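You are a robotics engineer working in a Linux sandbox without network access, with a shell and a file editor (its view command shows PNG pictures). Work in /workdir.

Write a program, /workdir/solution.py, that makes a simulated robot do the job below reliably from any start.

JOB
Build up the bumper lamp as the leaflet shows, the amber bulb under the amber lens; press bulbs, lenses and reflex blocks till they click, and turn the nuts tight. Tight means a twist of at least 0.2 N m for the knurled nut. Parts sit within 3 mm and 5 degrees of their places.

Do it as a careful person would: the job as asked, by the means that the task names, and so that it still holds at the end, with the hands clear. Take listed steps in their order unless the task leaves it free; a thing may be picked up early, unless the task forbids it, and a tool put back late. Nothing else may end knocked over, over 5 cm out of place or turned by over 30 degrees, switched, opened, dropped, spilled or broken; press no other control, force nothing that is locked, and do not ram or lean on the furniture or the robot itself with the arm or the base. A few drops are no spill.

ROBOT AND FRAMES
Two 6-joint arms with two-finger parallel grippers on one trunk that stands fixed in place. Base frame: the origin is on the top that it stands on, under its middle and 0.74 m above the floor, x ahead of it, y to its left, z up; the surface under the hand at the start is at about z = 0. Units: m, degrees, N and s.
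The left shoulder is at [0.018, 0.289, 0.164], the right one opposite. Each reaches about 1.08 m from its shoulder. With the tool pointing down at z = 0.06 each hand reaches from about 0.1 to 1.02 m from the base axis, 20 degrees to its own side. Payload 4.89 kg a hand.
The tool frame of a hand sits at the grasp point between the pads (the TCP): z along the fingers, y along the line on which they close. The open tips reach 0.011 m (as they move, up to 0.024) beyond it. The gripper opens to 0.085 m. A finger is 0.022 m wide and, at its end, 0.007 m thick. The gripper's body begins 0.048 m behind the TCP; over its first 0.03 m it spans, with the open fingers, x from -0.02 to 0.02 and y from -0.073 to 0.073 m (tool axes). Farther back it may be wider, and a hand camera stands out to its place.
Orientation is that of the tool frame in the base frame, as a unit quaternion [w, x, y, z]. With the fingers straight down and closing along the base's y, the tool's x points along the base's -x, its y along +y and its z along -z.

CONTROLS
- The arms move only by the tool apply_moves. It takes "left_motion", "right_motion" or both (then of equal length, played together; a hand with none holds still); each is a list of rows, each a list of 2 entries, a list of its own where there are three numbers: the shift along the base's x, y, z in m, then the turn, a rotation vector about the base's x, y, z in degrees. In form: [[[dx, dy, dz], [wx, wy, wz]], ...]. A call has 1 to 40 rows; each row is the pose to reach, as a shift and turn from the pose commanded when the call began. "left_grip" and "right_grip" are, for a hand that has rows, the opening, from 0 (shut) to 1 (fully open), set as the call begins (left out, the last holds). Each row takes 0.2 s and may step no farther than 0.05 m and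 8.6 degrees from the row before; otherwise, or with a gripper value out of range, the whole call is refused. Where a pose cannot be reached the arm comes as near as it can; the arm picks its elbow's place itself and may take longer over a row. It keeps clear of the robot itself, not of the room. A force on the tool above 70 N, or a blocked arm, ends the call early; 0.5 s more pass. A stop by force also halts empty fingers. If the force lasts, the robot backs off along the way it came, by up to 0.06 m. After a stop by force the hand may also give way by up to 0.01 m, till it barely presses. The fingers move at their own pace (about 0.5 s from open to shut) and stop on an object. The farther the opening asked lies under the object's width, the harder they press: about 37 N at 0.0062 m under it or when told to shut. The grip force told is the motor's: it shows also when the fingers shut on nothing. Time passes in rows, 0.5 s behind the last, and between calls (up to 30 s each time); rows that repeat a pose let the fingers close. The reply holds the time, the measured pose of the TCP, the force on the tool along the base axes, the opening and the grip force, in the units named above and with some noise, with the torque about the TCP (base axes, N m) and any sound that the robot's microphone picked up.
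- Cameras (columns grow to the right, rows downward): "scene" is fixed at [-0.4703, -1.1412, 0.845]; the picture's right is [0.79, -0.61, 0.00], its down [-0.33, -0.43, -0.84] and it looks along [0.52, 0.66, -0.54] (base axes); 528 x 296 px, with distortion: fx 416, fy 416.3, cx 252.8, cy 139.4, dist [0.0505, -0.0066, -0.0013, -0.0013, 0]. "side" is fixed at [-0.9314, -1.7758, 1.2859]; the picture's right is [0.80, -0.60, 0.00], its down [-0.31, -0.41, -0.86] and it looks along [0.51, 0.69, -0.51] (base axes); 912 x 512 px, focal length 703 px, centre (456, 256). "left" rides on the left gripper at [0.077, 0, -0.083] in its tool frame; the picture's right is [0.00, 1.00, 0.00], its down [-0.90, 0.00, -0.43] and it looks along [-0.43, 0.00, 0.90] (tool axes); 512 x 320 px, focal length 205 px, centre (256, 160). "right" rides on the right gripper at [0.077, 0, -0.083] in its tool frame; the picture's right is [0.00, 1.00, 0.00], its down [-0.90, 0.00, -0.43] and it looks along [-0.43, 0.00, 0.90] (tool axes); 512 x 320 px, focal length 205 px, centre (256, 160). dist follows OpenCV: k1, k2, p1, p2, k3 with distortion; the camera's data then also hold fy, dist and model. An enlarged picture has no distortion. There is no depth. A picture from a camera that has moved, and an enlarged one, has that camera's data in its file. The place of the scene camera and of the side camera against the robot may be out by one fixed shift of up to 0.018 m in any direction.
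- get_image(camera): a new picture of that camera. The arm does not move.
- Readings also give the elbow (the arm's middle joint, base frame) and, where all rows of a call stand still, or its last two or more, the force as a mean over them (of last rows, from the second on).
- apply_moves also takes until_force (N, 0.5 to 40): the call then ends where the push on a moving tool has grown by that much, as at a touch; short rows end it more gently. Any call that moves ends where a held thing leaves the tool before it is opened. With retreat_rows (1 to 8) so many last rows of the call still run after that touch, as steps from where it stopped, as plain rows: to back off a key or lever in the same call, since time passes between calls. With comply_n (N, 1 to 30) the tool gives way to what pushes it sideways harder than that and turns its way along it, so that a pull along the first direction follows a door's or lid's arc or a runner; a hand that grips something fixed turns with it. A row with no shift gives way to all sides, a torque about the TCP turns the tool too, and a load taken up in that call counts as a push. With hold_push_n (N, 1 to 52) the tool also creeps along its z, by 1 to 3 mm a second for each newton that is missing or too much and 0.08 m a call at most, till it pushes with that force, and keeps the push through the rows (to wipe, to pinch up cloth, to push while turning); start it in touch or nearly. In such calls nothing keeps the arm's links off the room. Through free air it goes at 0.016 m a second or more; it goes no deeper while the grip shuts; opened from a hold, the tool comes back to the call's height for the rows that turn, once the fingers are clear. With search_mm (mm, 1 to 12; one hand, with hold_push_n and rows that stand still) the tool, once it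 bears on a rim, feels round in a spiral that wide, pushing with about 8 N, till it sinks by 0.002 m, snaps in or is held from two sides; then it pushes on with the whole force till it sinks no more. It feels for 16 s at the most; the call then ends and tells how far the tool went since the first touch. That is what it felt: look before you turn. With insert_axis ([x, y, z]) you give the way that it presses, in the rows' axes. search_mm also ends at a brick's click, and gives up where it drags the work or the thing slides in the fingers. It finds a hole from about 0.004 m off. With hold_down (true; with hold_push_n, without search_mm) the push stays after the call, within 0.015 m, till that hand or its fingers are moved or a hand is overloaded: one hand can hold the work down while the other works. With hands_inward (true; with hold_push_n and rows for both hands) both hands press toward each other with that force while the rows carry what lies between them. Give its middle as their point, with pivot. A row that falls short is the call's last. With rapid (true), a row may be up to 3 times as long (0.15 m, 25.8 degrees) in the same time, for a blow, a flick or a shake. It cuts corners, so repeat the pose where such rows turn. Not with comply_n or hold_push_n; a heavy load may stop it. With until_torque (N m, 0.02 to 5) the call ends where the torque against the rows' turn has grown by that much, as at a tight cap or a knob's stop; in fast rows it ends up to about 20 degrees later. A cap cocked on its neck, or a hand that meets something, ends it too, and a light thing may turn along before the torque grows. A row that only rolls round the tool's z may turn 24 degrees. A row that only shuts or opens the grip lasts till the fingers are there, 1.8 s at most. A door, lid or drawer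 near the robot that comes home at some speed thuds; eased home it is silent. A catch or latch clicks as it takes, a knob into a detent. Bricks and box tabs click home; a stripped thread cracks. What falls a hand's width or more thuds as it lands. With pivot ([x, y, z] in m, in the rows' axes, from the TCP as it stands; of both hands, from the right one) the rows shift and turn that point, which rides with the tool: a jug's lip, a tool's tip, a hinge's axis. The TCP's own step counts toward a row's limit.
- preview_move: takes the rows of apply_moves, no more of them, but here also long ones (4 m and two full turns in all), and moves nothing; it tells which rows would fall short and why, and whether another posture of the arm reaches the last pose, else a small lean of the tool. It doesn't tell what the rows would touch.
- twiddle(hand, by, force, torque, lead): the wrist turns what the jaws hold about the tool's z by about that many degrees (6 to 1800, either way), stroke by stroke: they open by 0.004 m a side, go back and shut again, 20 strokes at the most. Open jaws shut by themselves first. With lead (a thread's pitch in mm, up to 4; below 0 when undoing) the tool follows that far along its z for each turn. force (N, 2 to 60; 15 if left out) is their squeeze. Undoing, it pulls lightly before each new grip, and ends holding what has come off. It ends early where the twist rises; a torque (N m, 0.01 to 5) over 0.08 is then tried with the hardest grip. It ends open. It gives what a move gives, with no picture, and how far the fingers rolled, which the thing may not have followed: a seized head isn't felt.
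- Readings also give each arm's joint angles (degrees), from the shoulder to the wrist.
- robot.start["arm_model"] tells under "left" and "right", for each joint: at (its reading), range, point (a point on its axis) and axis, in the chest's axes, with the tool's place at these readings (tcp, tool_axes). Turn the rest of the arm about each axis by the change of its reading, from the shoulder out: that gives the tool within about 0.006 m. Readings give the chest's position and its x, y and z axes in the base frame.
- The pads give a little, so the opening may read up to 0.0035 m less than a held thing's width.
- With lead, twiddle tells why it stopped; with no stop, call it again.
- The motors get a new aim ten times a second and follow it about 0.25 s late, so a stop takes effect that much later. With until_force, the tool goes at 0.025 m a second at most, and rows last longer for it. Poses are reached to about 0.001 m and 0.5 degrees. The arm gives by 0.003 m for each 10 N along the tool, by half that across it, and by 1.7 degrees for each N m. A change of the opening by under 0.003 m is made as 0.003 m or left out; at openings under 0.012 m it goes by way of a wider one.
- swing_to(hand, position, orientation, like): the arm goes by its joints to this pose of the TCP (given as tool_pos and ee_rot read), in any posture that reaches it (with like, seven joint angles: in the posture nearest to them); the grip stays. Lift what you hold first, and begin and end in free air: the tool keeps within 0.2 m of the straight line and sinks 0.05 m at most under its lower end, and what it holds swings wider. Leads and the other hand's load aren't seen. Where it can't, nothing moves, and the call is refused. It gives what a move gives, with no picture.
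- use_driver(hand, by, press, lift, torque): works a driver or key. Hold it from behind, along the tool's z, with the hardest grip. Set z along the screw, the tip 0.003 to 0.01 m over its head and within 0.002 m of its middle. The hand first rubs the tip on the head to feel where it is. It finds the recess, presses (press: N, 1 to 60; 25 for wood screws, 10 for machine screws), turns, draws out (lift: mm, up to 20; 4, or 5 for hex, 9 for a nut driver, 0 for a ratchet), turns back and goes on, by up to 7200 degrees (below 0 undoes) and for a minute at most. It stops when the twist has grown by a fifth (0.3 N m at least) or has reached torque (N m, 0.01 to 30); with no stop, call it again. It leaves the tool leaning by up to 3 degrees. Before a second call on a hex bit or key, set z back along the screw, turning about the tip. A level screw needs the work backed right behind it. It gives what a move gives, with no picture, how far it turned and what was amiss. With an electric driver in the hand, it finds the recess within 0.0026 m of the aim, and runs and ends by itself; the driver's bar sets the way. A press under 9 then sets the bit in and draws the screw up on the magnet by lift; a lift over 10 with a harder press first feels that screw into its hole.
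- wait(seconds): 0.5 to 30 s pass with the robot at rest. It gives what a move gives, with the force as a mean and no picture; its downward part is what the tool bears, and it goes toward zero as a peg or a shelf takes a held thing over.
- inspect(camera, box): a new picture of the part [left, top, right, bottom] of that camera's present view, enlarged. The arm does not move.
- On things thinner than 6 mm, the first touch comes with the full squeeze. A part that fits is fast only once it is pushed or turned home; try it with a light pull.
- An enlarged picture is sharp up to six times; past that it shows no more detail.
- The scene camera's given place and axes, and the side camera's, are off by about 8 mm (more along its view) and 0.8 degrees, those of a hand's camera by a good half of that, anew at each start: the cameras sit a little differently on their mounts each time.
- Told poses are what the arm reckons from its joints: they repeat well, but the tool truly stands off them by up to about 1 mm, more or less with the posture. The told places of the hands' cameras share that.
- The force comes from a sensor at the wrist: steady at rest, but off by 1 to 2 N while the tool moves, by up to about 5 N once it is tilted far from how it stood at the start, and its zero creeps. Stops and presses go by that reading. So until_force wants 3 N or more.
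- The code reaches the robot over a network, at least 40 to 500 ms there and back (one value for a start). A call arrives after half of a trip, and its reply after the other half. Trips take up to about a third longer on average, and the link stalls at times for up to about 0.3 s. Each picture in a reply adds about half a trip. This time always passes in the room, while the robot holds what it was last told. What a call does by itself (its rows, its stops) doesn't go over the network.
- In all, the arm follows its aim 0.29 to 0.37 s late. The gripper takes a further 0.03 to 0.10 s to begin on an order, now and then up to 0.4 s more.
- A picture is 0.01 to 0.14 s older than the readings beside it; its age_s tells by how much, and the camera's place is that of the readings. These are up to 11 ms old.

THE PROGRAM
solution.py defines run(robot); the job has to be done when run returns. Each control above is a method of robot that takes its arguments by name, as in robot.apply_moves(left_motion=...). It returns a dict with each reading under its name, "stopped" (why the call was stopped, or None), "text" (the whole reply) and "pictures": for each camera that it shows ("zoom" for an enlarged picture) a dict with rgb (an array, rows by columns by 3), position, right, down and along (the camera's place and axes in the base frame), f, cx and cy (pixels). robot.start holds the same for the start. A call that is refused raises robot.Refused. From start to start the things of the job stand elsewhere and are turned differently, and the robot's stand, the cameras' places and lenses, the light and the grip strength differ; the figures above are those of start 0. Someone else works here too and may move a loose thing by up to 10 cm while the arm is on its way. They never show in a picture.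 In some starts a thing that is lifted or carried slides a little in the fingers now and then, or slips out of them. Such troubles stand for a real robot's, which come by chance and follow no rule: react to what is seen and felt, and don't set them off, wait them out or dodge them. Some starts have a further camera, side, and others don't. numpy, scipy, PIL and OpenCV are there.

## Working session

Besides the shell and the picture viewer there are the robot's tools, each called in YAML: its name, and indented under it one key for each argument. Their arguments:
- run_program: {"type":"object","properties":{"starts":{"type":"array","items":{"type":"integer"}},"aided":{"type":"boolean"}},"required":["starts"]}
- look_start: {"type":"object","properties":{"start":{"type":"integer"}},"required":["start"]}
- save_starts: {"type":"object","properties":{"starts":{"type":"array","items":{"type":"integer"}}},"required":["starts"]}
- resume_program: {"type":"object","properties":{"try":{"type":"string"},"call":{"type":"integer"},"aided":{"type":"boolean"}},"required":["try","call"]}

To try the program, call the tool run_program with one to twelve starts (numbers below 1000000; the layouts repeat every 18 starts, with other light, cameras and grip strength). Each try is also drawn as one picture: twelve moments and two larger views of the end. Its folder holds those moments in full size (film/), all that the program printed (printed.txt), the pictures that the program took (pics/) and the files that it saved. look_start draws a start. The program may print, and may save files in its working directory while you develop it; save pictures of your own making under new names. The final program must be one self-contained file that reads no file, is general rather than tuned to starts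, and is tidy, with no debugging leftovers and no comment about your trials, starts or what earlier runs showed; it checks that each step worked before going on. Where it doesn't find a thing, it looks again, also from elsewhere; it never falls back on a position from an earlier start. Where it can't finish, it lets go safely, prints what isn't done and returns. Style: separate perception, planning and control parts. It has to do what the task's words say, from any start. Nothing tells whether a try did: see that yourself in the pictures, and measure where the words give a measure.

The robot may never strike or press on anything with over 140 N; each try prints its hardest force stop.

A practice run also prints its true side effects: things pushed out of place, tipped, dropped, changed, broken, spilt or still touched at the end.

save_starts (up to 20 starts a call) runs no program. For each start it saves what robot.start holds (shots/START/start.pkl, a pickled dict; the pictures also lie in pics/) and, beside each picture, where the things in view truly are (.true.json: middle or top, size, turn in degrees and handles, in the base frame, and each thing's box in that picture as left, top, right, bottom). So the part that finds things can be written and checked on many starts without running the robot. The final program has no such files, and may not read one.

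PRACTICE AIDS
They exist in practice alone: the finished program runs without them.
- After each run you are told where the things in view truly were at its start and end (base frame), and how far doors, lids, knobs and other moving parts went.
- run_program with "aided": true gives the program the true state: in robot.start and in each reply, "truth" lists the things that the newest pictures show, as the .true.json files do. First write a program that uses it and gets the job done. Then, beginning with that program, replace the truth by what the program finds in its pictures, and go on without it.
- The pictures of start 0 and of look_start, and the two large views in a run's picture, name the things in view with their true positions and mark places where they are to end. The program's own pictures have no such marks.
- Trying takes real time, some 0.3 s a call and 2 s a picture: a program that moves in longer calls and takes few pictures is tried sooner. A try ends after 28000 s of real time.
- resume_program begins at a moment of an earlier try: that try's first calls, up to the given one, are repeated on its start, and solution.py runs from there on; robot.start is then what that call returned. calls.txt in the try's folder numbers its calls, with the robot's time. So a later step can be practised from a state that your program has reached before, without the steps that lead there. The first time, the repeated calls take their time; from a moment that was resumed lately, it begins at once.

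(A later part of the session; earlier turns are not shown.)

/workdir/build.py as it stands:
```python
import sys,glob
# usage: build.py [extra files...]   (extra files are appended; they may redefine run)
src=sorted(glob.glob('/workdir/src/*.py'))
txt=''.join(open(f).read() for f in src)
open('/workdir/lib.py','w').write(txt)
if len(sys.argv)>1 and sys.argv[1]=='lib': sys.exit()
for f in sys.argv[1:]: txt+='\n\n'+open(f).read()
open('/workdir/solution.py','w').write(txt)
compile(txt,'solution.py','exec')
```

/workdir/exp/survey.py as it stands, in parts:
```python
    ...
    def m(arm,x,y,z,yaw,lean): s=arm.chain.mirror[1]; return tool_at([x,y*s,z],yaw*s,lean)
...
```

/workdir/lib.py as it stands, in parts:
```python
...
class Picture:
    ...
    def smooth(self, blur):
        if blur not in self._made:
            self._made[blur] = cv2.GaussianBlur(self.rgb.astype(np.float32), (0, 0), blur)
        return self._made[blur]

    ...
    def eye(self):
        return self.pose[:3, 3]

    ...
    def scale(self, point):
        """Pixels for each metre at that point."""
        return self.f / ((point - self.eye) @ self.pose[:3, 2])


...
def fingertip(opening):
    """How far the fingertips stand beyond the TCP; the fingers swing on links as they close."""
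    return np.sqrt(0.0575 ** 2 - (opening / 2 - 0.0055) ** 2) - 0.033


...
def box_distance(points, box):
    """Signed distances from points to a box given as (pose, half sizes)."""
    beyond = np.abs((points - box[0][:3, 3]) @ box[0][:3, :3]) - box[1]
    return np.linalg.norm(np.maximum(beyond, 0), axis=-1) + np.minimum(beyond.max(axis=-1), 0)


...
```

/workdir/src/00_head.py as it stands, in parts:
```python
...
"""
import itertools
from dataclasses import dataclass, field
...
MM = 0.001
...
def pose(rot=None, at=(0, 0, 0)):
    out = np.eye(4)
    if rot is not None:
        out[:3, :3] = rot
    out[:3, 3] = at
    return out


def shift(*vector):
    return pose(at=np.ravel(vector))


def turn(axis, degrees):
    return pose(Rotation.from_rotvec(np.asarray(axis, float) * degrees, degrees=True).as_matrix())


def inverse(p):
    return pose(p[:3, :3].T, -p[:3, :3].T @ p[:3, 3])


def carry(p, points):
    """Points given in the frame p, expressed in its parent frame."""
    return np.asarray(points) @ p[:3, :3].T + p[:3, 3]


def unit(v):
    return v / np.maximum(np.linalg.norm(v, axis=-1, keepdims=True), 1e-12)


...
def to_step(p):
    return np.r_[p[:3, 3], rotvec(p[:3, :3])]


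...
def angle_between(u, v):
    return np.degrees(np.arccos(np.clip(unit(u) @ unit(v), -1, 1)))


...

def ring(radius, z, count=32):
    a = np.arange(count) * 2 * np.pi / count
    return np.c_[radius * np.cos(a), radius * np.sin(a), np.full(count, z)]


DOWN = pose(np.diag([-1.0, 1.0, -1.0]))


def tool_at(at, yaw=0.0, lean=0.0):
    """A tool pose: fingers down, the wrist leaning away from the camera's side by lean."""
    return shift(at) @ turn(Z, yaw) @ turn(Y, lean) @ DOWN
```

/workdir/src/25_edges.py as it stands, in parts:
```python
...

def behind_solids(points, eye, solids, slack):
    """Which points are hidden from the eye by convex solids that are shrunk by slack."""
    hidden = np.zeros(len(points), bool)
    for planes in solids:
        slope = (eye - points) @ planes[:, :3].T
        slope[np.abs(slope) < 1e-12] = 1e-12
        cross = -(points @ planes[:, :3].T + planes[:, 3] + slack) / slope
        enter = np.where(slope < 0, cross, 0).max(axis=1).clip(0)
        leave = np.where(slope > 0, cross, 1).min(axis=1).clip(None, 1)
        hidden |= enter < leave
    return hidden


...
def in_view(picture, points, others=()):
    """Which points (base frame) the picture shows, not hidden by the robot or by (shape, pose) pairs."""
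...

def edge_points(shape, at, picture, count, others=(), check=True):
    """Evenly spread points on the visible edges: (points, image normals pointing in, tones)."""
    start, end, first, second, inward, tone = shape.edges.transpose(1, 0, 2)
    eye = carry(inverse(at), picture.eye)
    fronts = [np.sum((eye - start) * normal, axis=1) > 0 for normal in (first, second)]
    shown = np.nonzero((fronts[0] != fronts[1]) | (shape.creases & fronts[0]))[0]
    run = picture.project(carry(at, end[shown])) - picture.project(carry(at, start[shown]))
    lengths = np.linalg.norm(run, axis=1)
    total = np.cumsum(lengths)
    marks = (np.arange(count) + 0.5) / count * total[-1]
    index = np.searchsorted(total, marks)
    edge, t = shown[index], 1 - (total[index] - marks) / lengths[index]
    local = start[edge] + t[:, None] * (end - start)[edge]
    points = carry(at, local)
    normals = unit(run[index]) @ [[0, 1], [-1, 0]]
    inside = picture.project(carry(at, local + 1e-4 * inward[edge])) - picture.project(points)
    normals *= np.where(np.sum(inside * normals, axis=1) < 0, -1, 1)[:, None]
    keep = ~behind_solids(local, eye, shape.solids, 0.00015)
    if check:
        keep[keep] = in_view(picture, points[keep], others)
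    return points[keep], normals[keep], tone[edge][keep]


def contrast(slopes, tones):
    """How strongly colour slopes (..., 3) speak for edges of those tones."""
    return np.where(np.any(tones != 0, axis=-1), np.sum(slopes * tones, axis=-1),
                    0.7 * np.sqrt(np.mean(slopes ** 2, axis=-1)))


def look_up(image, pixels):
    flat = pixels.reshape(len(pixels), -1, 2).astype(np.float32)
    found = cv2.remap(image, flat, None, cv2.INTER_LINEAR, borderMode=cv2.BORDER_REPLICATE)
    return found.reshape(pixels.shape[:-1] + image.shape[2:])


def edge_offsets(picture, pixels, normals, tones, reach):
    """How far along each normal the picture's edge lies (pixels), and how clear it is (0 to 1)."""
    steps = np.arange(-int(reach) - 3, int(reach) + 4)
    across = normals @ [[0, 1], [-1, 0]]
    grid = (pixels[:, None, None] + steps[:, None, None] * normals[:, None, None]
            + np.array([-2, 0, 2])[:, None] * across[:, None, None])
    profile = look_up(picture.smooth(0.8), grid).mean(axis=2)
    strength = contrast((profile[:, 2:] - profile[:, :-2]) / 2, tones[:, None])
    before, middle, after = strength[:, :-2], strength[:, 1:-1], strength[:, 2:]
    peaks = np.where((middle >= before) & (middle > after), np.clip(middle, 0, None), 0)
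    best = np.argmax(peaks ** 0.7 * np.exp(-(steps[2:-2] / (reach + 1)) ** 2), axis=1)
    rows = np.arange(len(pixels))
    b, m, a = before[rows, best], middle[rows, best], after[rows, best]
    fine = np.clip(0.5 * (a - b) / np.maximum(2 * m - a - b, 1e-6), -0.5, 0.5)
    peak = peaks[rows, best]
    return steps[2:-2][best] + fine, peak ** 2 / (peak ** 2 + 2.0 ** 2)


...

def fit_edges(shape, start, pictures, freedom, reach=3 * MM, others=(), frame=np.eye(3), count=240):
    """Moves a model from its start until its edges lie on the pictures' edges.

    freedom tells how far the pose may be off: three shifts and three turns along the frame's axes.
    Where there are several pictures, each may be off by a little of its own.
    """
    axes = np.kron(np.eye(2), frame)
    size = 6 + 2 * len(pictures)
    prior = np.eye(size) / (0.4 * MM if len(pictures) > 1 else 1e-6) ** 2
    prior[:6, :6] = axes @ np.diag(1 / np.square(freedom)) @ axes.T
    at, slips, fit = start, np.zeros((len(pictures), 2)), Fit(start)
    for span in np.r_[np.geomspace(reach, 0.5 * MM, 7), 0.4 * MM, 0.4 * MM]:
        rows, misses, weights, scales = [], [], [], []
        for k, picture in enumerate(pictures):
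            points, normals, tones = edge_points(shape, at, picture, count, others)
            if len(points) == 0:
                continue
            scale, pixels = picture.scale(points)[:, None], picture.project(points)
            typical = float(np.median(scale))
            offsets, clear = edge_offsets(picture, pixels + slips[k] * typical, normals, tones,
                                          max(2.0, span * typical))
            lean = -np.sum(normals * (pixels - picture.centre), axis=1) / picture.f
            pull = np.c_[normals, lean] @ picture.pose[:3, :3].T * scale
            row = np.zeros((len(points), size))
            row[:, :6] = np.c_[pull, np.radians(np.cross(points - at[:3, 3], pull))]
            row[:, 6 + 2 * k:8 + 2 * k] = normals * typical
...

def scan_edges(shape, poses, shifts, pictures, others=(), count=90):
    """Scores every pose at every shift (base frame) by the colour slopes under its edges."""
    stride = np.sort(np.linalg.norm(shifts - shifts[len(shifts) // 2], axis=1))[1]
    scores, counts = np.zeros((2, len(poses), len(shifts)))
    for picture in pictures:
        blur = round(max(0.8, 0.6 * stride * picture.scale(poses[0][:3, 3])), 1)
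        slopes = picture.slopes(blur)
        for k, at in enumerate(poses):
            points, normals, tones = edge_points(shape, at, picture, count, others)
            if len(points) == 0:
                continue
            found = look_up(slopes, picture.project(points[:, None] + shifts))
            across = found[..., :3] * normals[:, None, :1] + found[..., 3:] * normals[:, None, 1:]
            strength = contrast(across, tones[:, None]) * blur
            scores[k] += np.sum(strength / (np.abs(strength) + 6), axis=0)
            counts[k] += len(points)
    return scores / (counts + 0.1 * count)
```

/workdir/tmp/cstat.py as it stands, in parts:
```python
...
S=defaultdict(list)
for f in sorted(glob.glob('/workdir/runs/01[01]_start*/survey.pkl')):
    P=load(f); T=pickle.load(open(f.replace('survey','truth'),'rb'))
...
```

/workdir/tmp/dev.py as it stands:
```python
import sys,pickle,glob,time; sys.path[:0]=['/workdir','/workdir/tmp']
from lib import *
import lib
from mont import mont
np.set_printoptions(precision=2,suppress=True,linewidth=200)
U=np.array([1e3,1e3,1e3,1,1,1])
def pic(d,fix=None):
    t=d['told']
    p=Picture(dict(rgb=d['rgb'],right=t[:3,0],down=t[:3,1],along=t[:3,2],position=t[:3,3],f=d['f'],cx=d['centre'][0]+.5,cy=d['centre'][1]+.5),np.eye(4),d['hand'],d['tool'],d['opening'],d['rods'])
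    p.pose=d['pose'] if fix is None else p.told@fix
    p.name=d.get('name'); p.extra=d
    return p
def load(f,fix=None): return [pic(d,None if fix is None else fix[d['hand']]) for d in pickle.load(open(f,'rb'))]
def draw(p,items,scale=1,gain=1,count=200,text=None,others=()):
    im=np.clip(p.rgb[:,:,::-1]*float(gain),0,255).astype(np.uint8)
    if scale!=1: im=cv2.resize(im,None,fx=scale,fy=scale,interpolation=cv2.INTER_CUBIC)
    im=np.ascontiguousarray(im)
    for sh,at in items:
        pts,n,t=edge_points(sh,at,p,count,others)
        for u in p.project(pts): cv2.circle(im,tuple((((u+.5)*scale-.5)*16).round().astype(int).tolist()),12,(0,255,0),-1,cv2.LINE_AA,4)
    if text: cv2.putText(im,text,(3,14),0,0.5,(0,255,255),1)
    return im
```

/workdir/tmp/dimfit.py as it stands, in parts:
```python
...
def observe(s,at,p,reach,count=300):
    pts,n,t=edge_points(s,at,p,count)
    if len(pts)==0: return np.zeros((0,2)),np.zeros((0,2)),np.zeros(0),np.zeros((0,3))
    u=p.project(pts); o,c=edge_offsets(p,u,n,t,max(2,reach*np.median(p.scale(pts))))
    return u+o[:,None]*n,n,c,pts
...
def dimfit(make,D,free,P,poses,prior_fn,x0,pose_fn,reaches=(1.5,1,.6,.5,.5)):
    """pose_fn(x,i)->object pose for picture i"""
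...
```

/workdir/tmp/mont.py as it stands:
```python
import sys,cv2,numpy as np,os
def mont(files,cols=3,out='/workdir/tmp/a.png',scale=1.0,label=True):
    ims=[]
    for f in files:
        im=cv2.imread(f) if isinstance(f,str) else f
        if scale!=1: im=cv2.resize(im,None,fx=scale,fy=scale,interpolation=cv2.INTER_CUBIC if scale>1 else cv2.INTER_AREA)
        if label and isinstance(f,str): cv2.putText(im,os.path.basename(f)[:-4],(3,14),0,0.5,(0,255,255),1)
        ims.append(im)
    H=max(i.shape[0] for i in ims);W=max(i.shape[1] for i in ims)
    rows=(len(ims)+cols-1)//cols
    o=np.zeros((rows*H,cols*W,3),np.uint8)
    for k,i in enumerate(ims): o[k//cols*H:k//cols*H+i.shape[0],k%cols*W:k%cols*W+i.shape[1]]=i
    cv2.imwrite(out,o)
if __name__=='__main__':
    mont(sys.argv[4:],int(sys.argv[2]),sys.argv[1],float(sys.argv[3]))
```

```bash
cd /workdir; python3 - <<'E'
import re
h=open('src/00_head.py').read()
h=h.replace('''def ring(radius, z, count=32):
    a = np.arange(count) * 2 * np.pi / count
    return np.c_[radius * np.cos(a), radius * np.sin(a), np.full(count, z)]


''','''def ring(radius, z, count=32):
    a = np.arange(count) * 2 * np.pi / count
    return np.c_[radius * np.cos(a), radius * np.sin(a), np.full(count, z)]


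def rectangle(half_x, half_y, z, centre=(0, 0)):
    return np.array([[centre[0] + i * half_x, centre[1] + j * half_y, z]
                     for i, j in ((1, 1), (-1, 1), (-1, -1), (1, -1))], float)


def rounded(half_x, half_y, radius, z):
    arc = ring(radius, z, 16) @ turn(Z, 11.25)[:3, :3].T
    radius *= np.cos(np.radians(11.25))
    return arc + np.sign(arc) * [half_x - radius, half_y - radius, 0]


def level_grid(reach, stride):
    """Level shifts within a circle, nearest first."""
    steps = np.arange(-round(reach / stride), round(reach / stride) + 1) * stride
    grid = np.array([[x, y, 0] for x in steps for y in steps if np.hypot(x, y) <= reach + stride / 2])
    return grid[np.argsort(np.linalg.norm(grid, axis=1), kind="stable")]


''')
open('src/00_head.py','w').write(h)
E
cat > src/10_shape.py <<'E'


# ======================================================================================
# Models of the things (sizes in this part are in millimetres)
# ======================================================================================

ANY, LIGHT, DARK = np.zeros(3), np.full(3, 1 / 3), np.full(3, -1 / 3)
REDDISH, YELLOWISH, BLUISH = np.array([1, -0.5, -0.5]), np.array([0.8, 0.2, -1]), np.array([-1, 0.2, 0.8])
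WARM = np.array([0.9, 0.2, -0.3])


class Shape:
    """The edges by which a thing is seen. An edge's tone tells how its inner side differs in colour."""

    def __init__(self, middle=0.0):
        self.origin = middle * Z
        self.edges = np.zeros((0, 6, 3))  # start, end, the two faces' normals, inward, tone
        self.creases = np.zeros(0, bool)
        self.solids = []

    def _add(self, start, end, first, second, inward, tone, creases):
        columns = (start - self.origin) * MM, (end - self.origin) * MM, first, second, inward, tone
        self.edges = np.r_[self.edges, np.stack(np.broadcast_arrays(*columns), axis=1)]
        self.creases = np.r_[self.creases, np.full(len(start), creases)]
        return self

    def solid(self, points):
        """A convex piece that hides what lies behind it."""
        self.solids.append(np.unique(ConvexHull((points - self.origin) * MM).equations.round(7), axis=0))
        return self

    def outline(self, points, tone):
        """The outline of a convex piece, from whichever side it is seen."""
        hull = ConvexHull(points)
        face, corner = np.nonzero(hull.neighbors > np.arange(len(hull.simplices))[:, None])
        first, second = hull.equations[face, :3], hull.equations[hull.neighbors[face, corner], :3]
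        bent = np.sum(first * second, axis=1) < 0.99999
        start, end = (points[hull.simplices[face, (corner + k) % 3]][bent] for k in (1, 2))
        return self._add(start, end, first[bent], second[bent], -unit(first + second)[bent], tone, False)

    def body(self, points, tone):
        return self.outline(points, tone).solid(points)

    def window(self, points, facing, tone):
        """The rim of an opening that one looks through."""
        following = np.roll(points, -1, axis=0)
        walls = unit(np.cross(Z, following - points))
        return self._add(points, following, facing, walls, -unit(facing + walls), tone, False)

    def lines(self, start, end, facing):
        return self._add(start, end, facing, facing, unit(np.cross(facing, end - start)), ANY, True)

    def loop(self, points, facing, tone=ANY):
        """A flat closed line that shows from the side it is facing."""
        following = np.roll(points, -1, axis=0)
        inward = unit(np.cross(facing, following - points))
        inward *= np.sign(np.sum(inward * (points.mean(axis=0) - points)))
        return self._add(points, following, facing, facing, inward, tone, True)


def block_of(half_x, half_y, low, high, centre=(0, 0)):
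    return np.r_[rectangle(half_x, half_y, low, centre), rectangle(half_x, half_y, high, centre)]


def box_of(points):
    low, high = points.min(axis=0) * MM, points.max(axis=0) * MM
    return shift((low + high) / 2), (high - low) / 2


@dataclass(eq=False)
class Kind:
    """A sort of thing: how it looks, the boxes that it fills and the ways in which it can lie."""
    name: str
    colour: str
    shape: Shape
    boxes: list
    rests: list = field(default_factory=lambda: [np.eye(4)])
    yaws: range = range(0, 180, 10)

    @property
    def half(self):
        return np.max([np.abs(carry(at, corners(half))).max(axis=0) for at, half in self.boxes], axis=0)


@dataclass(eq=False)
class Thing:
    kind: Kind
    pose: np.ndarray
    fitted: bool = False

    @property
    def at(self):
        return self.pose[:3, 3]

    def boxes(self):
        return [(self.pose @ at, half) for at, half in self.kind.boxes]

    def corners(self, margin=0.0):
        return np.concatenate([carry(at, corners(half + margin)) for at, half in self.boxes()])


def boxy_part(name, colour, shape, size):
    """A part whose origin is its middle and that can lie on any face; the first rest is upright."""
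    half = np.array(size) * MM / 2
    rests = [shift(half[2] * Z), shift(half[1] * Z) @ turn(X, 90), shift(half[0] * Z) @ turn(Y, 90)]
    return Kind(name, colour, shape, [(np.eye(4), half)], rests)


def reflector():
    shape = Shape(10.25).outline(np.r_[block_of(25.8, 17.5, 0, 19.1), rectangle(24.7, 16.4, 20.5)], ANY)
    rings = [rectangle(25.8, 17.5, 0), rectangle(25.8, 17.5, 19.1), rectangle(24.7, 16.4, 20.5),
             rectangle(23.35, 14.9, 20.5), rectangle(11.5, 7.05, 7.4), rectangle(11.5, 7.05, 0)]
    for k in range(4):
        shape.solid(np.concatenate([points[[k - 1, k]] for points in rings]))
    shape.loop(rings[3], Z).lines(rings[3], rings[4], Z).loop(rings[4], Z).loop(rings[5], -Z, DARK)
    kind = boxy_part("reflector", "grey", shape, (51.6, 35, 20.5))
    kind.rests.append(kind.rests[0] @ turn(X, 180))
    return kind


def bulb(name, colour, tone):
    profile = ((5.5, 14), (8.9, 18), (9.95, 22), (9.95, 35), (8.1, 39.1), (5.3, 41.1), (1, 42))
    shape = Shape(21).body(np.r_[rectangle(6.8, 1.8, 0), block_of(8, 3, 1.2, 13.9)], DARK)
    shape.body(np.concatenate([ring(radius, z, 20) for radius, z in profile]), tone)
    rests = [shift(0.01 * Z) @ turn(Y, 90) @ turn(Z, roll) for roll in (-15, 15, -45, 45, 90)]
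    boxes = [box_of(block_of(10, 10, -7, 21)), box_of(block_of(8, 3, -21, -7))]
    return Kind(name, colour, shape, boxes, rests, range(0, 360, 12))


def lens(colour, tone):
    top = [rounded(26 + 4 * np.cos(a), 17.6 + 4 * np.cos(a), 4 * np.cos(a) + 0.01, 48.2 + 4 * np.sin(a))
           for a in np.radians([0, 30, 60, 90])]
    shape = Shape(26.5).body(np.concatenate(top + [rounded(30, 21.6, 4, 3.6), rounded(28.9, 20.5, 2.9, 0.8)]), tone)
    return boxy_part(colour + " lens", colour, shape, (60, 43.2, 53))


def reflex_block():
    shape = Shape(13).body(np.r_[block_of(11, 21.45, 0, 24.5), rectangle(9.3, 19.75, 26.2)], REDDISH)
    return boxy_part("reflex block", "red", shape, (22, 43, 26))


def nut():
    points = np.r_[ring(12, 0), ring(12.95, 1), ring(12.95, 15), ring(12, 16)]
    shape = Shape(8).body(points, YELLOWISH).loop(ring(3.6, 16, 12), Z, DARK).loop(ring(3.6, 0, 12), -Z, DARK)
    return Kind("nut", "brass", shape, [box_of(block_of(13, 13, -8, 8))], [shift(0.008 * Z)], range(1))


def bezel():
    shape = Shape(5.75).outline(np.r_[rounded(167.8, 28.9, 6, 0.2), rounded(167.8, 28.9, 6, 11.3)], DARK)
    pieces = []
    for side, z in ((-1, 0.2), (1, 11.3)):
        shape.window(rectangle(121.8, 22.55, z), side * Z, DARK)
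        shape.loop(ring(4, 11.3, 12) + 150 * side * X, Z, DARK)
        pieces += [block_of(165, 3.15, 0.2, 11.3, (0, 25.75 * side)), block_of(23, 27, 0.2, 11.3, (144.8 * side, 0))]
    for piece in pieces:
        shape.solid(piece)
    boxes = [box_of(piece - shape.origin) for piece in pieces]
    return Kind("bezel", "black", shape, boxes, [shift(0.015 * Z)], range(0, 180, 3))


BAYS, END_BAYS, STUDS = (-64, 0, 64), (-109, 109), (-150, 150)
FLOOR, RIM, SOCKET_TOP, STUD_TOP, STRIP_PLACE = 25, 30.2, 37.5, 55, (37.5, 11.1)


def housing():
    shape = Shape().body(block_of(168, 28.9, 11.1, RIM), DARK).loop(rectangle(121.7, 23.05, RIM), Z)
    shape.loop(rectangle(189.7, 50.45, 11.1, (0, 6.5)), Z).solid(block_of(189.7, 50.45, 0, 11, (0, 6.5)))
    pieces = [block_of(190, 51, 0, 11, (0, 6.5)), block_of(168, 29, 0, RIM), block_of(187, 19, 0, 25)]
    for x in BAYS:
        shape.loop(rectangle(11.1, 6.7, SOCKET_TOP, (x, 0)), Z, LIGHT)
        shape.loop(rectangle(8.3, 3.3, SOCKET_TOP - 0.2, (x, 0)), Z, DARK)
        shape.loop(rectangle(26.1, 4.6, STRIP_PLACE[1], (x, STRIP_PLACE[0])), Z, X)
        pieces.append(block_of(11.5, 7, FLOOR, SOCKET_TOP + 0.5, (x, 0)))
    for x in STUDS:
        shape.body(np.r_[ring(2.9, RIM, 12), ring(2.9, STUD_TOP, 12)] + x * X, LIGHT)
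        pieces.append(block_of(3, 3, RIM, STUD_TOP, (x, 0)))
    return Kind("housing", "dark", shape, [box_of(piece) for piece in pieces], yaws=range(0, 360, 3))


def leaflet():
    face = np.array([[210, -96.5, 0], [210, 57, 265], [-210, 57, 265], [-210, -96.5, 0]])
    slope = np.degrees(np.arctan2(153.5, 265))
    shape = Shape().loop(face, turn(X, -slope)[:3, :3] @ -Y, WARM).solid(np.r_[face, rectangle(210, 96.5, 0)])
    slab = shift(face.mean(axis=0) * MM) @ turn(X, -slope) @ shift(0.03 * Y), np.array([213, 33, 153]) * MM
    return Kind("leaflet", "white", shape, [slab, box_of(block_of(213, 25, 0, 268, (0, 75)))])


def prop(name, colour, tone, pieces):
    shape = Shape()
    for piece in pieces:
        shape.body(piece, tone)
    return Kind(name, colour, shape, [box_of(piece) for piece in pieces], yaws=range(0, 180, 5))


REFLECTOR, BLOCK, NUT, BEZEL, HOUSING, LEAFLET = reflector(), reflex_block(), nut(), bezel(), housing(), leaflet()
CLEAR_BULB, AMBER_BULB = bulb("clear bulb", "white", LIGHT), bulb("amber bulb", "amber", YELLOWISH)
LENSES = {"white": lens("white", LIGHT), "red": lens("red", REDDISH), "amber": lens("amber", YELLOWISH)}
KIT = {REFLECTOR: 3, CLEAR_BULB: 2, AMBER_BULB: 1, **dict.fromkeys(LENSES.values(), 1), BLOCK: 2, NUT: 2}
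PROPS = (prop("parts box", "brown", YELLOWISH, [block_of(110, 60, 0, 100)]),
         prop("bulb stand", "blue", BLUISH, [block_of(74.5, 24, 0, 4)]
              + [block_of(11.5, 7, 4, 16, (x, 0)) for x in (-45, 0, 45)]),
         prop("bezel rest", "brown", YELLOWISH, [block_of(101, 9, 0, 2)]
              + [block_of(6.5, 37.5, 0, 12, (x, 0)) for x in (-101, 101)]))
E
cd tmp; python3 -c "
import cv2
from mont import mont
mont(['/workdir/runs/004_start0/stand_0.png','/workdir/runs/004_start0/stand2_0.png'],2,scale=1.3)"
```

```text
(no output)
```

View /workdir/tmp/a.png

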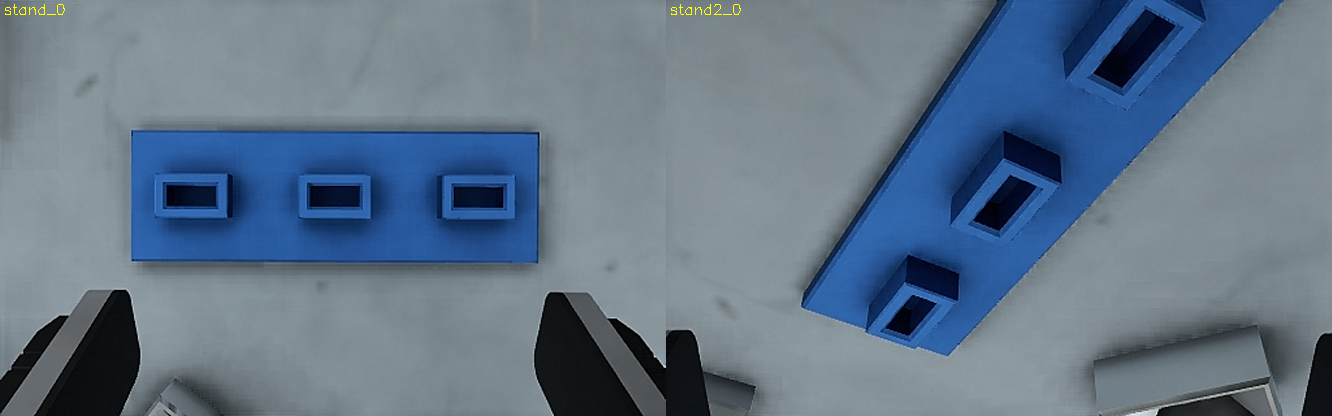

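```bash
cd /workdir; sed -i 's/\[block_of(11.5, 7, 4, 16, (x, 0)) for x in (-45, 0, 45)\]/[block_of(12.5, 8, 4, 16, (x, 0)) for x in (-50, 0, 50)]/' src/10_shape.py
cat > src/20_picture.py <<'E'


# ======================================================================================
# Perception: pictures
# ======================================================================================

WIDE_SIZE = np.array([512, 320])
CAMERA_MOUNT = pose(Rotation.from_euler("xyz", [-25.5, 0, 90], degrees=True).as_matrix(), [0.0768, 0, -0.0836])


def behind_solids(points, eye, solids, slack):
    """Which points are hidden from the eye by convex solids that are shrunk by slack."""
    hidden = np.zeros(len(points), bool)
    for planes in solids:
        slope = (eye - points) @ planes[:, :3].T
        slope[np.abs(slope) < 1e-12] = 1e-12
        cross = -(points @ planes[:, :3].T + planes[:, 3] + slack) / slope
        enter = np.where(slope < 0, cross, 0).max(axis=1).clip(0)
        leave = np.where(slope > 0, cross, 1).min(axis=1).clip(None, 1)
        hidden |= enter < leave
    return hidden


@functools.cache
def finger_solids(opening):
    """The gripper as convex pieces in the tool frame, for an opening in millimetres."""
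    tip, half, hand = fingertip(opening * MM) / MM, opening / 2, Shape()
    for side in (-1, 1):
        hand.solid(corners([11, 3.8, 20], [0, side * (half + 3.8), tip - 20]))
        hand.solid(np.r_[corners([19.5, 9, 7], [0, side * (half + 6), tip - 46]),
                         corners([14, 8, 8], [0, side * (half + 26), tip - 50]),
                         corners([19.5, 30, 8], [0, side * 36, -85])])
    return hand.solid(corners([20, 40, 30], [0, 0, -78])).solids


class View:
    """What a hand's camera can see from one posture of the robot."""

    def __init__(self, camera, focal, tool, opening, rods):
        self.pose, self.f, self.tool, self.opening, self.rods = camera, focal, tool, opening, rods
        self.size, self.centre = WIDE_SIZE, WIDE_SIZE / 2 - 0.5

    @property
    def eye(self):
        return self.pose[:3, 3]

    def project(self, points):
        local = (points - self.eye) @ self.pose[:3, :3]
        return local[..., :2] / np.maximum(local[..., 2:], 1e-3) * self.f + self.centre

    def on_level(self, pixels, height):
        flat = (np.asarray(pixels, float) - self.centre) / self.f
        rays = np.concatenate([flat, np.ones_like(flat[..., :1])], axis=-1) @ self.pose[:3, :3].T
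        return self.eye + rays * (height - self.eye[2]) / rays[..., 2:]

    def scale(self, point):
        """Pixels for each metre at that point."""
        return self.f / ((point - self.eye) @ self.pose[:3, 2])

    def shows(self, points, others=()):
        """Which points are in the picture and hidden neither by the robot nor by other things."""
        pixels = self.project(points)
        seen = np.all((pixels >= 2) & (pixels <= self.size - 3), axis=1)
        seen &= (points - self.eye) @ self.pose[:3, 2] > 0.01
        into = inverse(self.tool)
        fingers = finger_solids(round(self.opening / MM))
        seen[seen] = ~behind_solids(carry(into, points[seen]), carry(into, self.eye), fingers, -0.0012)
        for thing in others:
            outline = self.project(thing.corners(0.002))
            near = seen & np.all((pixels >= outline.min(axis=0)) & (pixels <= outline.max(axis=0)), axis=1)
            if near.any():
                into = inverse(thing.pose)
                seen[near] = ~behind_solids(carry(into, points[near]), carry(into, self.eye),
                                            thing.kind.shape.solids, -0.0001)
        if seen.any():
            seen[seen] = self._past_rods(points[seen] - self.eye)
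        return seen

    def _past_rods(self, sights):
        starts, ends, radii = self.rods
        counts = (np.linalg.norm(ends - starts, axis=1) / radii * 1.5).astype(int) + 2
        beads = np.concatenate([np.linspace(*rod) for rod in zip(starts, ends, counts)]) - self.eye
        ahead = beads @ self.pose[:3, 2] > 0
        beads, radii = beads[ahead], np.repeat(radii, counts)[ahead]
        length, along = np.sum(sights * sights, axis=1)[:, None], sights @ beads.T
        t = np.clip(along / length, 0, 1)
        return np.all(np.sum(beads * beads, axis=1) - 2 * t * along + t * t * length > radii ** 2, axis=1)


class Picture(View):
    """A picture from a hand's camera. The camera's told place is corrected by the fix."""

    def __init__(self, data, fix, hand, tool, opening, rods):
        axes = Rotation.from_matrix(np.c_[data["right"], data["down"], data["along"]]).as_matrix()
        self.told = pose(axes, data["position"])
        super().__init__(self.told @ fix, data["f"], tool, opening, rods)
        self.hand, self.rgb = hand, np.asarray(data["rgb"])
        self.size, self.centre = np.array(self.rgb.shape[1::-1]), np.array([data["cx"], data["cy"]]) - 0.5
        self.smooth = cv2.GaussianBlur(self.rgb.astype(np.float32), (0, 0), 0.8)

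    def pixels(self, stride=1):
        return np.stack(np.meshgrid(*(np.arange(stride // 2, n, stride) for n in self.size)), axis=-1)

    def covered(self, things, margin=0.0):
        """The pixels that the things' boxes cover."""
        mask = np.zeros(self.rgb.shape[:2], np.uint8)
        for thing in things:
            for at, half in thing.boxes():
                points = carry(at, corners(half + margin))
                if np.any((points - self.eye) @ self.pose[:3, 2] > 0.01):
                    hull = cv2.convexHull(self.project(points).clip(-2e4, 2e4).round().astype(np.int32))
                    cv2.fillConvexPoly(mask, hull, 1)
        return mask > 0

    def open_pixels(self, within=None):
        """The pixels that look past the robot at the bench's level, and into a box if one is given."""
        grid = self.pixels(4)
        points = self.on_level(grid, 0).reshape(-1, 3)
        seen = self.shows(points) & (box_distance(points, within) < 0 if within else True)
        seen = cv2.erode(seen.reshape(grid.shape[:2]).astype(np.uint8), np.ones((3, 3), np.uint8))
        return cv2.resize(seen, tuple(self.size.tolist()), interpolation=cv2.INTER_NEAREST) > 0

    def colours(self, bench):
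        """Masks by colour, judged against the shade of the pixels that mostly show the bench."""
        u, v = np.moveaxis(self.pixels() / 256 - [1, 0.6], -1, 0).astype(np.float32)
        terms, light = np.stack([np.ones_like(u), u, v, u * u, u * v, v * v], axis=-1), np.log(self.smooth + 2)
        picked = bench[::4, ::4] if bench[::4, ::4].sum() > 100 else np.ones_like(bench[::4, ::4])
        some_terms, some_light = terms[::4, ::4][picked], light[::4, ::4][picked]
        miss = some_light - np.percentile(some_light, 55, axis=0)
        for width in (0.2, 0.12, 0.08):
            plain = np.abs(miss).max(axis=1) <= max(width, np.percentile(np.abs(miss).max(axis=1), 10))
            rows = some_terms[plain]
            shade = np.linalg.solve(rows.T @ rows + np.diag([0, 3, 3, 10, 10, 10]), rows.T @ some_light[plain])
            miss = some_light - some_terms @ shade
        hue, strength, value = cv2.split(cv2.cvtColor(np.exp(light - terms @ shade).astype(np.float32),
                                                      cv2.COLOR_RGB2HSV))
        plain, strong = strength < 0.25, (strength > 0.55) & (value > 0.25)
        return {"red": strong & ((hue < 10) | (hue > 345)),
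                "amber": strong & (hue > 14) & (hue < 33) & (value > 0.7),
                "brass": strong & (hue > 35) & (hue < 52),
                "brown": ~plain & (strength < 0.6) & (hue > 25) & (hue < 36),
                "blue": strong & (hue > 195) & (hue < 235),
                "white": plain & (value > 1.2),
                "grey": plain & ((value < 0.7) | (value > 1.25)),
                "dark": plain & (value < 0.7),
                "black": (strength < 0.4) & (value < 0.42),
                "odd": (strength > 0.35) | (value < 0.62) | (value > 1.22)}
E
python3 - <<'E'
s=open('/workdir/src/25_edges.py').read()
a=s.index('def behind_solids'); b=s.index('def edge_points')
s=s[:a]+s[b:]
s=s.replace('def edge_points(shape, at, picture, count, others=(), check=True):','def edge_points(shape, at, picture, count):')
s=s.replace('''    lengths = np.linalg.norm(run, axis=1)
''','''    if len(shown) == 0:
        return np.zeros((0, 3)), np.zeros((0, 2)), np.zeros((0, 3))
    lengths = np.linalg.norm(run, axis=1)
''')
s=s.replace('''    if check:
        keep[keep] = in_view(picture, points[keep], others)
''','')
s=s.replace('"""Evenly spread points on the visible edges: (points, image normals pointing in, tones)."""','"""Evenly spread points on the edges that face the camera: (points, image normals pointing in, tones)."""')
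s=s.replace('picture.smooth(0.8)','picture.smooth')
s=s.replace('cv2.INTER_LINEAR, borderMode=cv2.BORDER_REPLICATE)','cv2.INTER_LINEAR, borderMode=border)').replace('def look_up(image, pixels):','def look_up(image, pixels, border=cv2.BORDER_CONSTANT):').replace('look_up(picture.smooth, grid)','look_up(picture.smooth, grid, cv2.BORDER_REPLICATE)')
s=s.replace('''            points, normals, tones = edge_points(shape, at, picture, count, others)
            if len(points) == 0:
                continue
            scale,''','''            points, normals, tones = edge_points(shape, at, picture, count)
            seen = picture.shows(points, others)
            if not seen.any():
                continue
            points, normals, tones = points[seen], normals[seen], tones[seen]
            scale,''')
a=s.index('def scan_edges')
s=s[:a]+'''def scan_edges(shape, poses, shifts, pictures, masks, keep=1, count=90):
    """Tries every pose at every shift and returns those with the best colour slopes under their edges."""
    scores, counts = np.zeros((2, len(poses), len(shifts)))
    for picture, mask in zip(pictures, masks):
        scale = picture.f / np.linalg.norm(poses[0][:3, 3] - picture.eye)
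        blur = max(0.8, 0.6 * np.linalg.norm(shifts[1]) * scale)
        slopes = np.gradient(cv2.GaussianBlur(picture.smooth, (0, 0), blur), axis=(1, 0))
        slopes, mask = np.concatenate(slopes, axis=2) * blur, mask.astype(np.float32)
        for k, at in enumerate(poses):
            points, normals, tones = edge_points(shape, at, picture, count)
            if len(points) == 0:
                continue
            pixels = picture.project(points[:, None] + shifts)
            found, weights = look_up(slopes, pixels), look_up(mask, pixels)
            across = found[..., :3] * normals[:, None, :1] + found[..., 3:] * normals[:, None, 1:]
            strength = contrast(across, tones[:, None])
            scores[k] += np.sum(weights * strength / (np.abs(strength) + 6), axis=0)
            counts[k] += weights.sum(axis=0)
    scores /= counts + 0.3 * count * np.sqrt(len(pictures))
    return [shift(shifts[np.argmax(scores[k])]) @ poses[k] for k in np.argsort(-scores.max(axis=1))[:keep]]
'''
open('/workdir/src/25_edges.py','w').write(s)
h=open('/workdir/src/00_head.py').read().replace('import itertools','import functools\nimport itertools'); open('/workdir/src/00_head.py','w').write(h)
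E
cat > src/30_find.py <<'E'


# ======================================================================================
# Perception: finding things
# ======================================================================================

MAP_CELL = 0.004
MAP_POINTS = np.stack(np.meshgrid(np.arange(-0.12, 0.8, MAP_CELL), np.arange(-1.1, 1.1, MAP_CELL), 0.0,
                                  indexing="ij"), axis=-1)[:, :, 0]
ON_BENCH = [0.004, 0.004, 0.001, 0.3, 0.3, 5]


def best_fit(fits):
    return max(fits, key=lambda fit: fit.score * min(1, 2 * fit.seen))


class Survey:
    """Wide pictures of the bench, from which large things are found and small ones are spotted."""

    def __init__(self, pictures, bench):
        self.pictures = pictures
        self.open = [picture.open_pixels() for picture in pictures]
        self.bench = [picture.open_pixels(bench) for picture in pictures]
        self.colours = [picture.colours(mask) for picture, mask in zip(pictures, self.bench)]

    def colour_map(self, colour, height, known, margin):
        """For each cell of the map: the share of the pictures that show that colour there."""
        votes, weights = np.zeros((2,) + MAP_POINTS.shape[:2], np.float32)
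        points = MAP_POINTS + height * Z
        for picture, bench, colours in zip(self.pictures, self.bench, self.colours):
            pixels, free = picture.project(points), bench & ~picture.covered(known, margin)
            weight = (picture.eye[2] / np.linalg.norm(points - picture.eye, axis=-1)) ** 4
            votes += weight * look_up((colours[colour] & free).astype(np.float32), pixels)
            weights += weight * look_up(free.astype(np.float32), pixels)
        return votes / (weights + 0.01)

    def likely_poses(self, kind, known, count=3):
        """Where the kind's footprint best matches its colour on the map."""
        rest = kind.rests[0]
        votes = self.colour_map(kind.colour, max(0.01, (rest[2, 3] + kind.half[2]) / 2), known, 0.002)
        reach = int(np.hypot(*kind.half[:2]) / MAP_CELL) + 6
        matches = []
        for yaw in kind.yaws:
            inside = np.zeros((2 * reach + 1,) * 2, np.uint8)
            for at, half in Thing(kind, turn(Z, yaw)).boxes():
                outline = carry(at, corners(half))[:, 1::-1] / MAP_CELL + reach
                cv2.fillConvexPoly(inside, cv2.convexHull(outline.round().astype(np.int32)), 1)
            around = cv2.dilate(inside, np.ones((9, 9), np.uint8)) - inside
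            match = cv2.filter2D(votes, -1, inside / inside.sum() - 0.7 * around / around.sum(),
                                 borderType=cv2.BORDER_CONSTANT)
            cell = np.unravel_index(np.argmax(match), match.shape)
            matches.append((match[cell], shift(MAP_POINTS[cell]) @ turn(Z, yaw) @ rest))
        return [at for match, at in sorted(matches, key=lambda m: -m[0])[:count] if match > 0.15]

    def find(self, kind, known, freedom=ON_BENCH):
        """The best fit of a large thing, or None."""
        masks = [mask & ~picture.covered(known) for picture, mask in zip(self.pictures, self.open)]
        if kind is LEAFLET:
            poses = [shift(0.55, y, 0) @ turn(Z, yaw) for y in (-0.27, 0, 0.27) for yaw in range(-120, -59, 4)]
            starts = self._scan(kind, poses, level_grid(0.19, 0.012), masks, 3)
        else:
            starts = [self._scan(kind, [at], level_grid(0.024, 0.004), masks, 1)[0]
                      for at in self.likely_poses(kind, known)]
        fits = [fit_edges(kind.shape, at, self.showing(at), freedom, 8 * MM, known, looseness=3 * MM) for at in starts]
        return best_fit(fits) if fits else None

    def showing(self, at):
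        """The pictures that are nearest to a pose."""
        return sorted(self.pictures, key=lambda p: angle_between(at[:3, 3] - p.eye, p.pose[:3, 2] - Z))[:4]

    def _scan(self, kind, poses, shifts, masks, keep):
        chosen = self.showing(poses[len(poses) // 2])
        return scan_edges(kind.shape, poses, shifts, chosen, [masks[self.pictures.index(p)] for p in chosen], keep)

    def spots(self, known):
        """Places where something small and not yet known lies, the clearest first."""
        votes = cv2.GaussianBlur(self.colour_map("odd", 0.012, known, 0.005), (0, 0), 2)
        peaks = (votes == ndimage.maximum_filter(votes, 9)) & (votes > 0.25)
        return list(MAP_POINTS[peaks][np.argsort(-votes[peaks])] + 0.012 * Z)
E
python3 - <<'E'
s=open('/workdir/src/25_edges.py').read()
s=s.replace('def fit_edges(shape, start, pictures, freedom, reach=3 * MM, others=(), frame=np.eye(3), count=240):','def fit_edges(shape, start, pictures, freedom, reach=3 * MM, others=(), frame=np.eye(3), looseness=0.4 * MM):')
s=s.replace("    Where there are several pictures, each may be off by a little of its own.","    Where there are several pictures, each may be off on its own by about the looseness.")
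s=s.replace("    size = 6 + 2 * len(pictures)\n","    size, count = 6 + 2 * len(pictures), 240\n").replace("(0.4 * MM if len(pictures) > 1 else 1e-6)","(looseness if len(pictures) > 1 else 1e-6)")
open('/workdir/src/25_edges.py','w').write(s)
d=open('/workdir/tmp/dev.py').read()
d=d.replace("pts,n,t=edge_points(sh,at,p,count,others)","pts,n,t=edge_points(sh,at,p,count); pts=pts[p.shows(pts,others)]")
open('/workdir/tmp/dev.py','w').write(d)
d=open('/workdir/tmp/dimfit.py').read()
d=d.replace("pts,n,t=edge_points(s,at,p,count)\n","pts,n,t=edge_points(s,at,p,count); m=p.shows(pts); pts,n,t=pts[m],n[m],t[m]\n")
open('/workdir/tmp/dimfit.py','w').write(d)
E
python3 build.py lib; cd tmp; cat > big.py <<'E'
from dev import *
ims=[]
def err(f,T,name):
    t=[x for x in T if x['name']==name]
    if f is None: return 'none'
    s='%.2f/%.1f'%(f.score,f.seen)
    if not t: return s+' '+str((f.pose[:2,3]*1e3).round(0))
    t=t[0]; yaw=np.degrees(np.arctan2(f.pose[1,0],f.pose[0,0]))
    return s+' d%.0f y%.0f'%(np.linalg.norm(f.pose[:2,3]-t['centre'][:2])*1e3,(yaw-t['yaw']+90)%180-90)
for f in sorted(glob.glob('/workdir/runs/01[01]_start*/survey.pkl')):
    P=load(f); T=pickle.load(open(f.replace('survey','truth'),'rb')); t0=time.time()
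    S=Survey(P,(shift(0.3,0,0),np.array([.32,.55,.1]))); known=[]; out=[]
    h=S.find(HOUSING,[]); known.append(Thing(HOUSING,h.pose)); out.append('H %.2f %s'%(h.score,(to_step(h.pose)*U)[[0,1,5]].round(0)))
    S=Survey(P,(h.pose@shift(0,-.075,0),np.array([.79,.385,.1])))
    for k,name,fr in [(LEAFLET,'leaflet',[.01,.01,.001,.3,.3,5]),(BEZEL,'lamp bezel',[.004,.004,.004,2,6,5])]+[(k,k.name,ON_BENCH) for k in PROPS]:
        ft=S.find(k,known,fr); out.append(name[:6]+' '+err(ft,T,name))
        if ft: known.append(Thing(k,ft.pose))
    sp=S.spots(known); parts=[t for t in T if max(t['size'])<.07]
    miss=[t['name'] for t in parts if min(np.linalg.norm(s[:2]-t['centre'][:2]) for s in sp)>.025]
    print(f.split('/')[3][4:],' | '.join(out),'spots',len(sp),miss,'%.1fs'%(time.time()-t0))
    v=S.colour_map('odd',.012,known,.005); im=cv2.cvtColor((v*255).astype(np.uint8),cv2.COLOR_GRAY2BGR)
    for s in sp: cv2.circle(im,(int((s[1]+1.1)/.004),int((s[0]+.12)/.004)),7,(0,0,255))
    ims.append(im[::-1,::-1].copy())
mont(ims,3,scale=1.15)
E
python3 big.py
```

```text
start2 H 0.58 [249. 252.  90.] | leafle 0.89/1.3 d4 y-1 | lamp b 0.84/3.5 d5 y-0 | parts  0.76/2.3 d3 y-1 | bulb s 0.50/4.0 d13 y-0 | bezel  0.81/2.9 d3 y-0 spots 23 [] 10.3s
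start10 H 0.73 [ 251. -149.   90.] | leafle 0.88/1.3 d2 y-1 | lamp b 0.92/3.4 d0 y-0 | parts  0.64/2.0 d5 y-0 | bulb s 0.65/4.0 d2 y-0 | bezel  0.88/3.1 d1 y-1 spots 20 [] 9.9s
start11 H 0.68 [200. -97.  90.] | leafle 0.74/1.4 d2 y0 | lamp b 0.91/3.9 d2 y-0 | parts  0.89/2.4 d5 y0 | bulb s 0.56/3.2 d3 y0 | bezel  0.80/3.2 d1 y-0 spots 22 [] 9.1s
start15 H 0.61 [ 247. -243.   90.] | leafle 0.86/1.4 d2 y-0 | lamp b 0.76/3.6 d9 y-0 | parts  0.74/1.5 d7 y0 | bulb s 0.54/4.0 d4 y0 | bezel  0.81/3.0 d8 y-0 spots 26 [] 10.1s
start16 H 0.75 [255.  55.  90.] | leafle 0.87/1.4 d5 y-1 | lamp b 0.84/3.8 d5 y0 | parts  0.33/1.9 d35 y-1 | bulb s 0.63/4.0 d9 y-0 | bezel  0.85/3.1 d5 y0 spots 29 [] 11.8s
start31 H 0.68 [252. -95.  90.] | leafle 0.91/1.3 d4 y-0 | lamp b 0.89/3.7 d3 y0 | parts  0.34/2.3 d29 y0 | bulb s 0.60/4.0 d5 y0 | bezel  0.83/2.5 d3 y0 spots 22 [] 9.9s
start4 H 0.73 [258. 144.  90.] | leafle 0.83/1.2 d11 y0 | lamp b 0.93/3.6 d12 y0 | parts  0.32/1.6 d9 y-5 | bulb s 0.64/4.0 d10 y-0 | bezel  0.88/2.7 d9 y0 spots 27 [] 11.3s
start50 H 0.67 [248. -49.  90.] | leafle 0.85/1.6 d4 y-1 | lamp b 0.85/3.9 d3 y-1 | parts  0.73/2.3 d7 y-0 | bulb s 0.59/3.5 d3 y-1 | bezel  0.85/3.1 d2 y-0 spots 21 [] 9.2s
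start6 H 0.72 [250. 149.  90.] | leafle 0.87/1.4 d2 y0 | lamp b 0.84/3.8 d1 y-1 | parts  0.47/1.6 d8 y1 | bulb s 0.63/3.7 d3 y-1 | bezel  0.91/2.6 d1 y-1 spots 23 [] 10.8s
start7 H 0.73 [250. -48.  90.] | leafle 0.87/1.4 d4 y0 | lamp b 0.87/3.5 d3 y1 | parts  0.35/2.6 d40 y0 | bulb s 0.58/4.0 d6 y-0 | bezel  0.89/3.0 d2 y-0 spots 22 [] 10.9s
start8 H 0.68 [ 205. -101.   90.] | leafle 0.71/2.0 d5 y-0 | lamp b 0.89/4.0 d6 y-0 | parts  0.30/2.4 d26 y0 | bulb s 0.49/3.0 d9 y0 | bezel  0.85/3.2 d6 y-0 spots 24 [] 11.3s
start9 H 0.60 [ 257. -243.   90.] | leafle 0.83/1.4 d11 y-0 | lamp b 0.52/3.7 d15 y0 | parts  0.17/1.8 d23 y-11 | bulb s 0.54/4.0 d5 y-0 | bezel  0.74/3.1 d10 y0 spots 28 [] 13.1s
```

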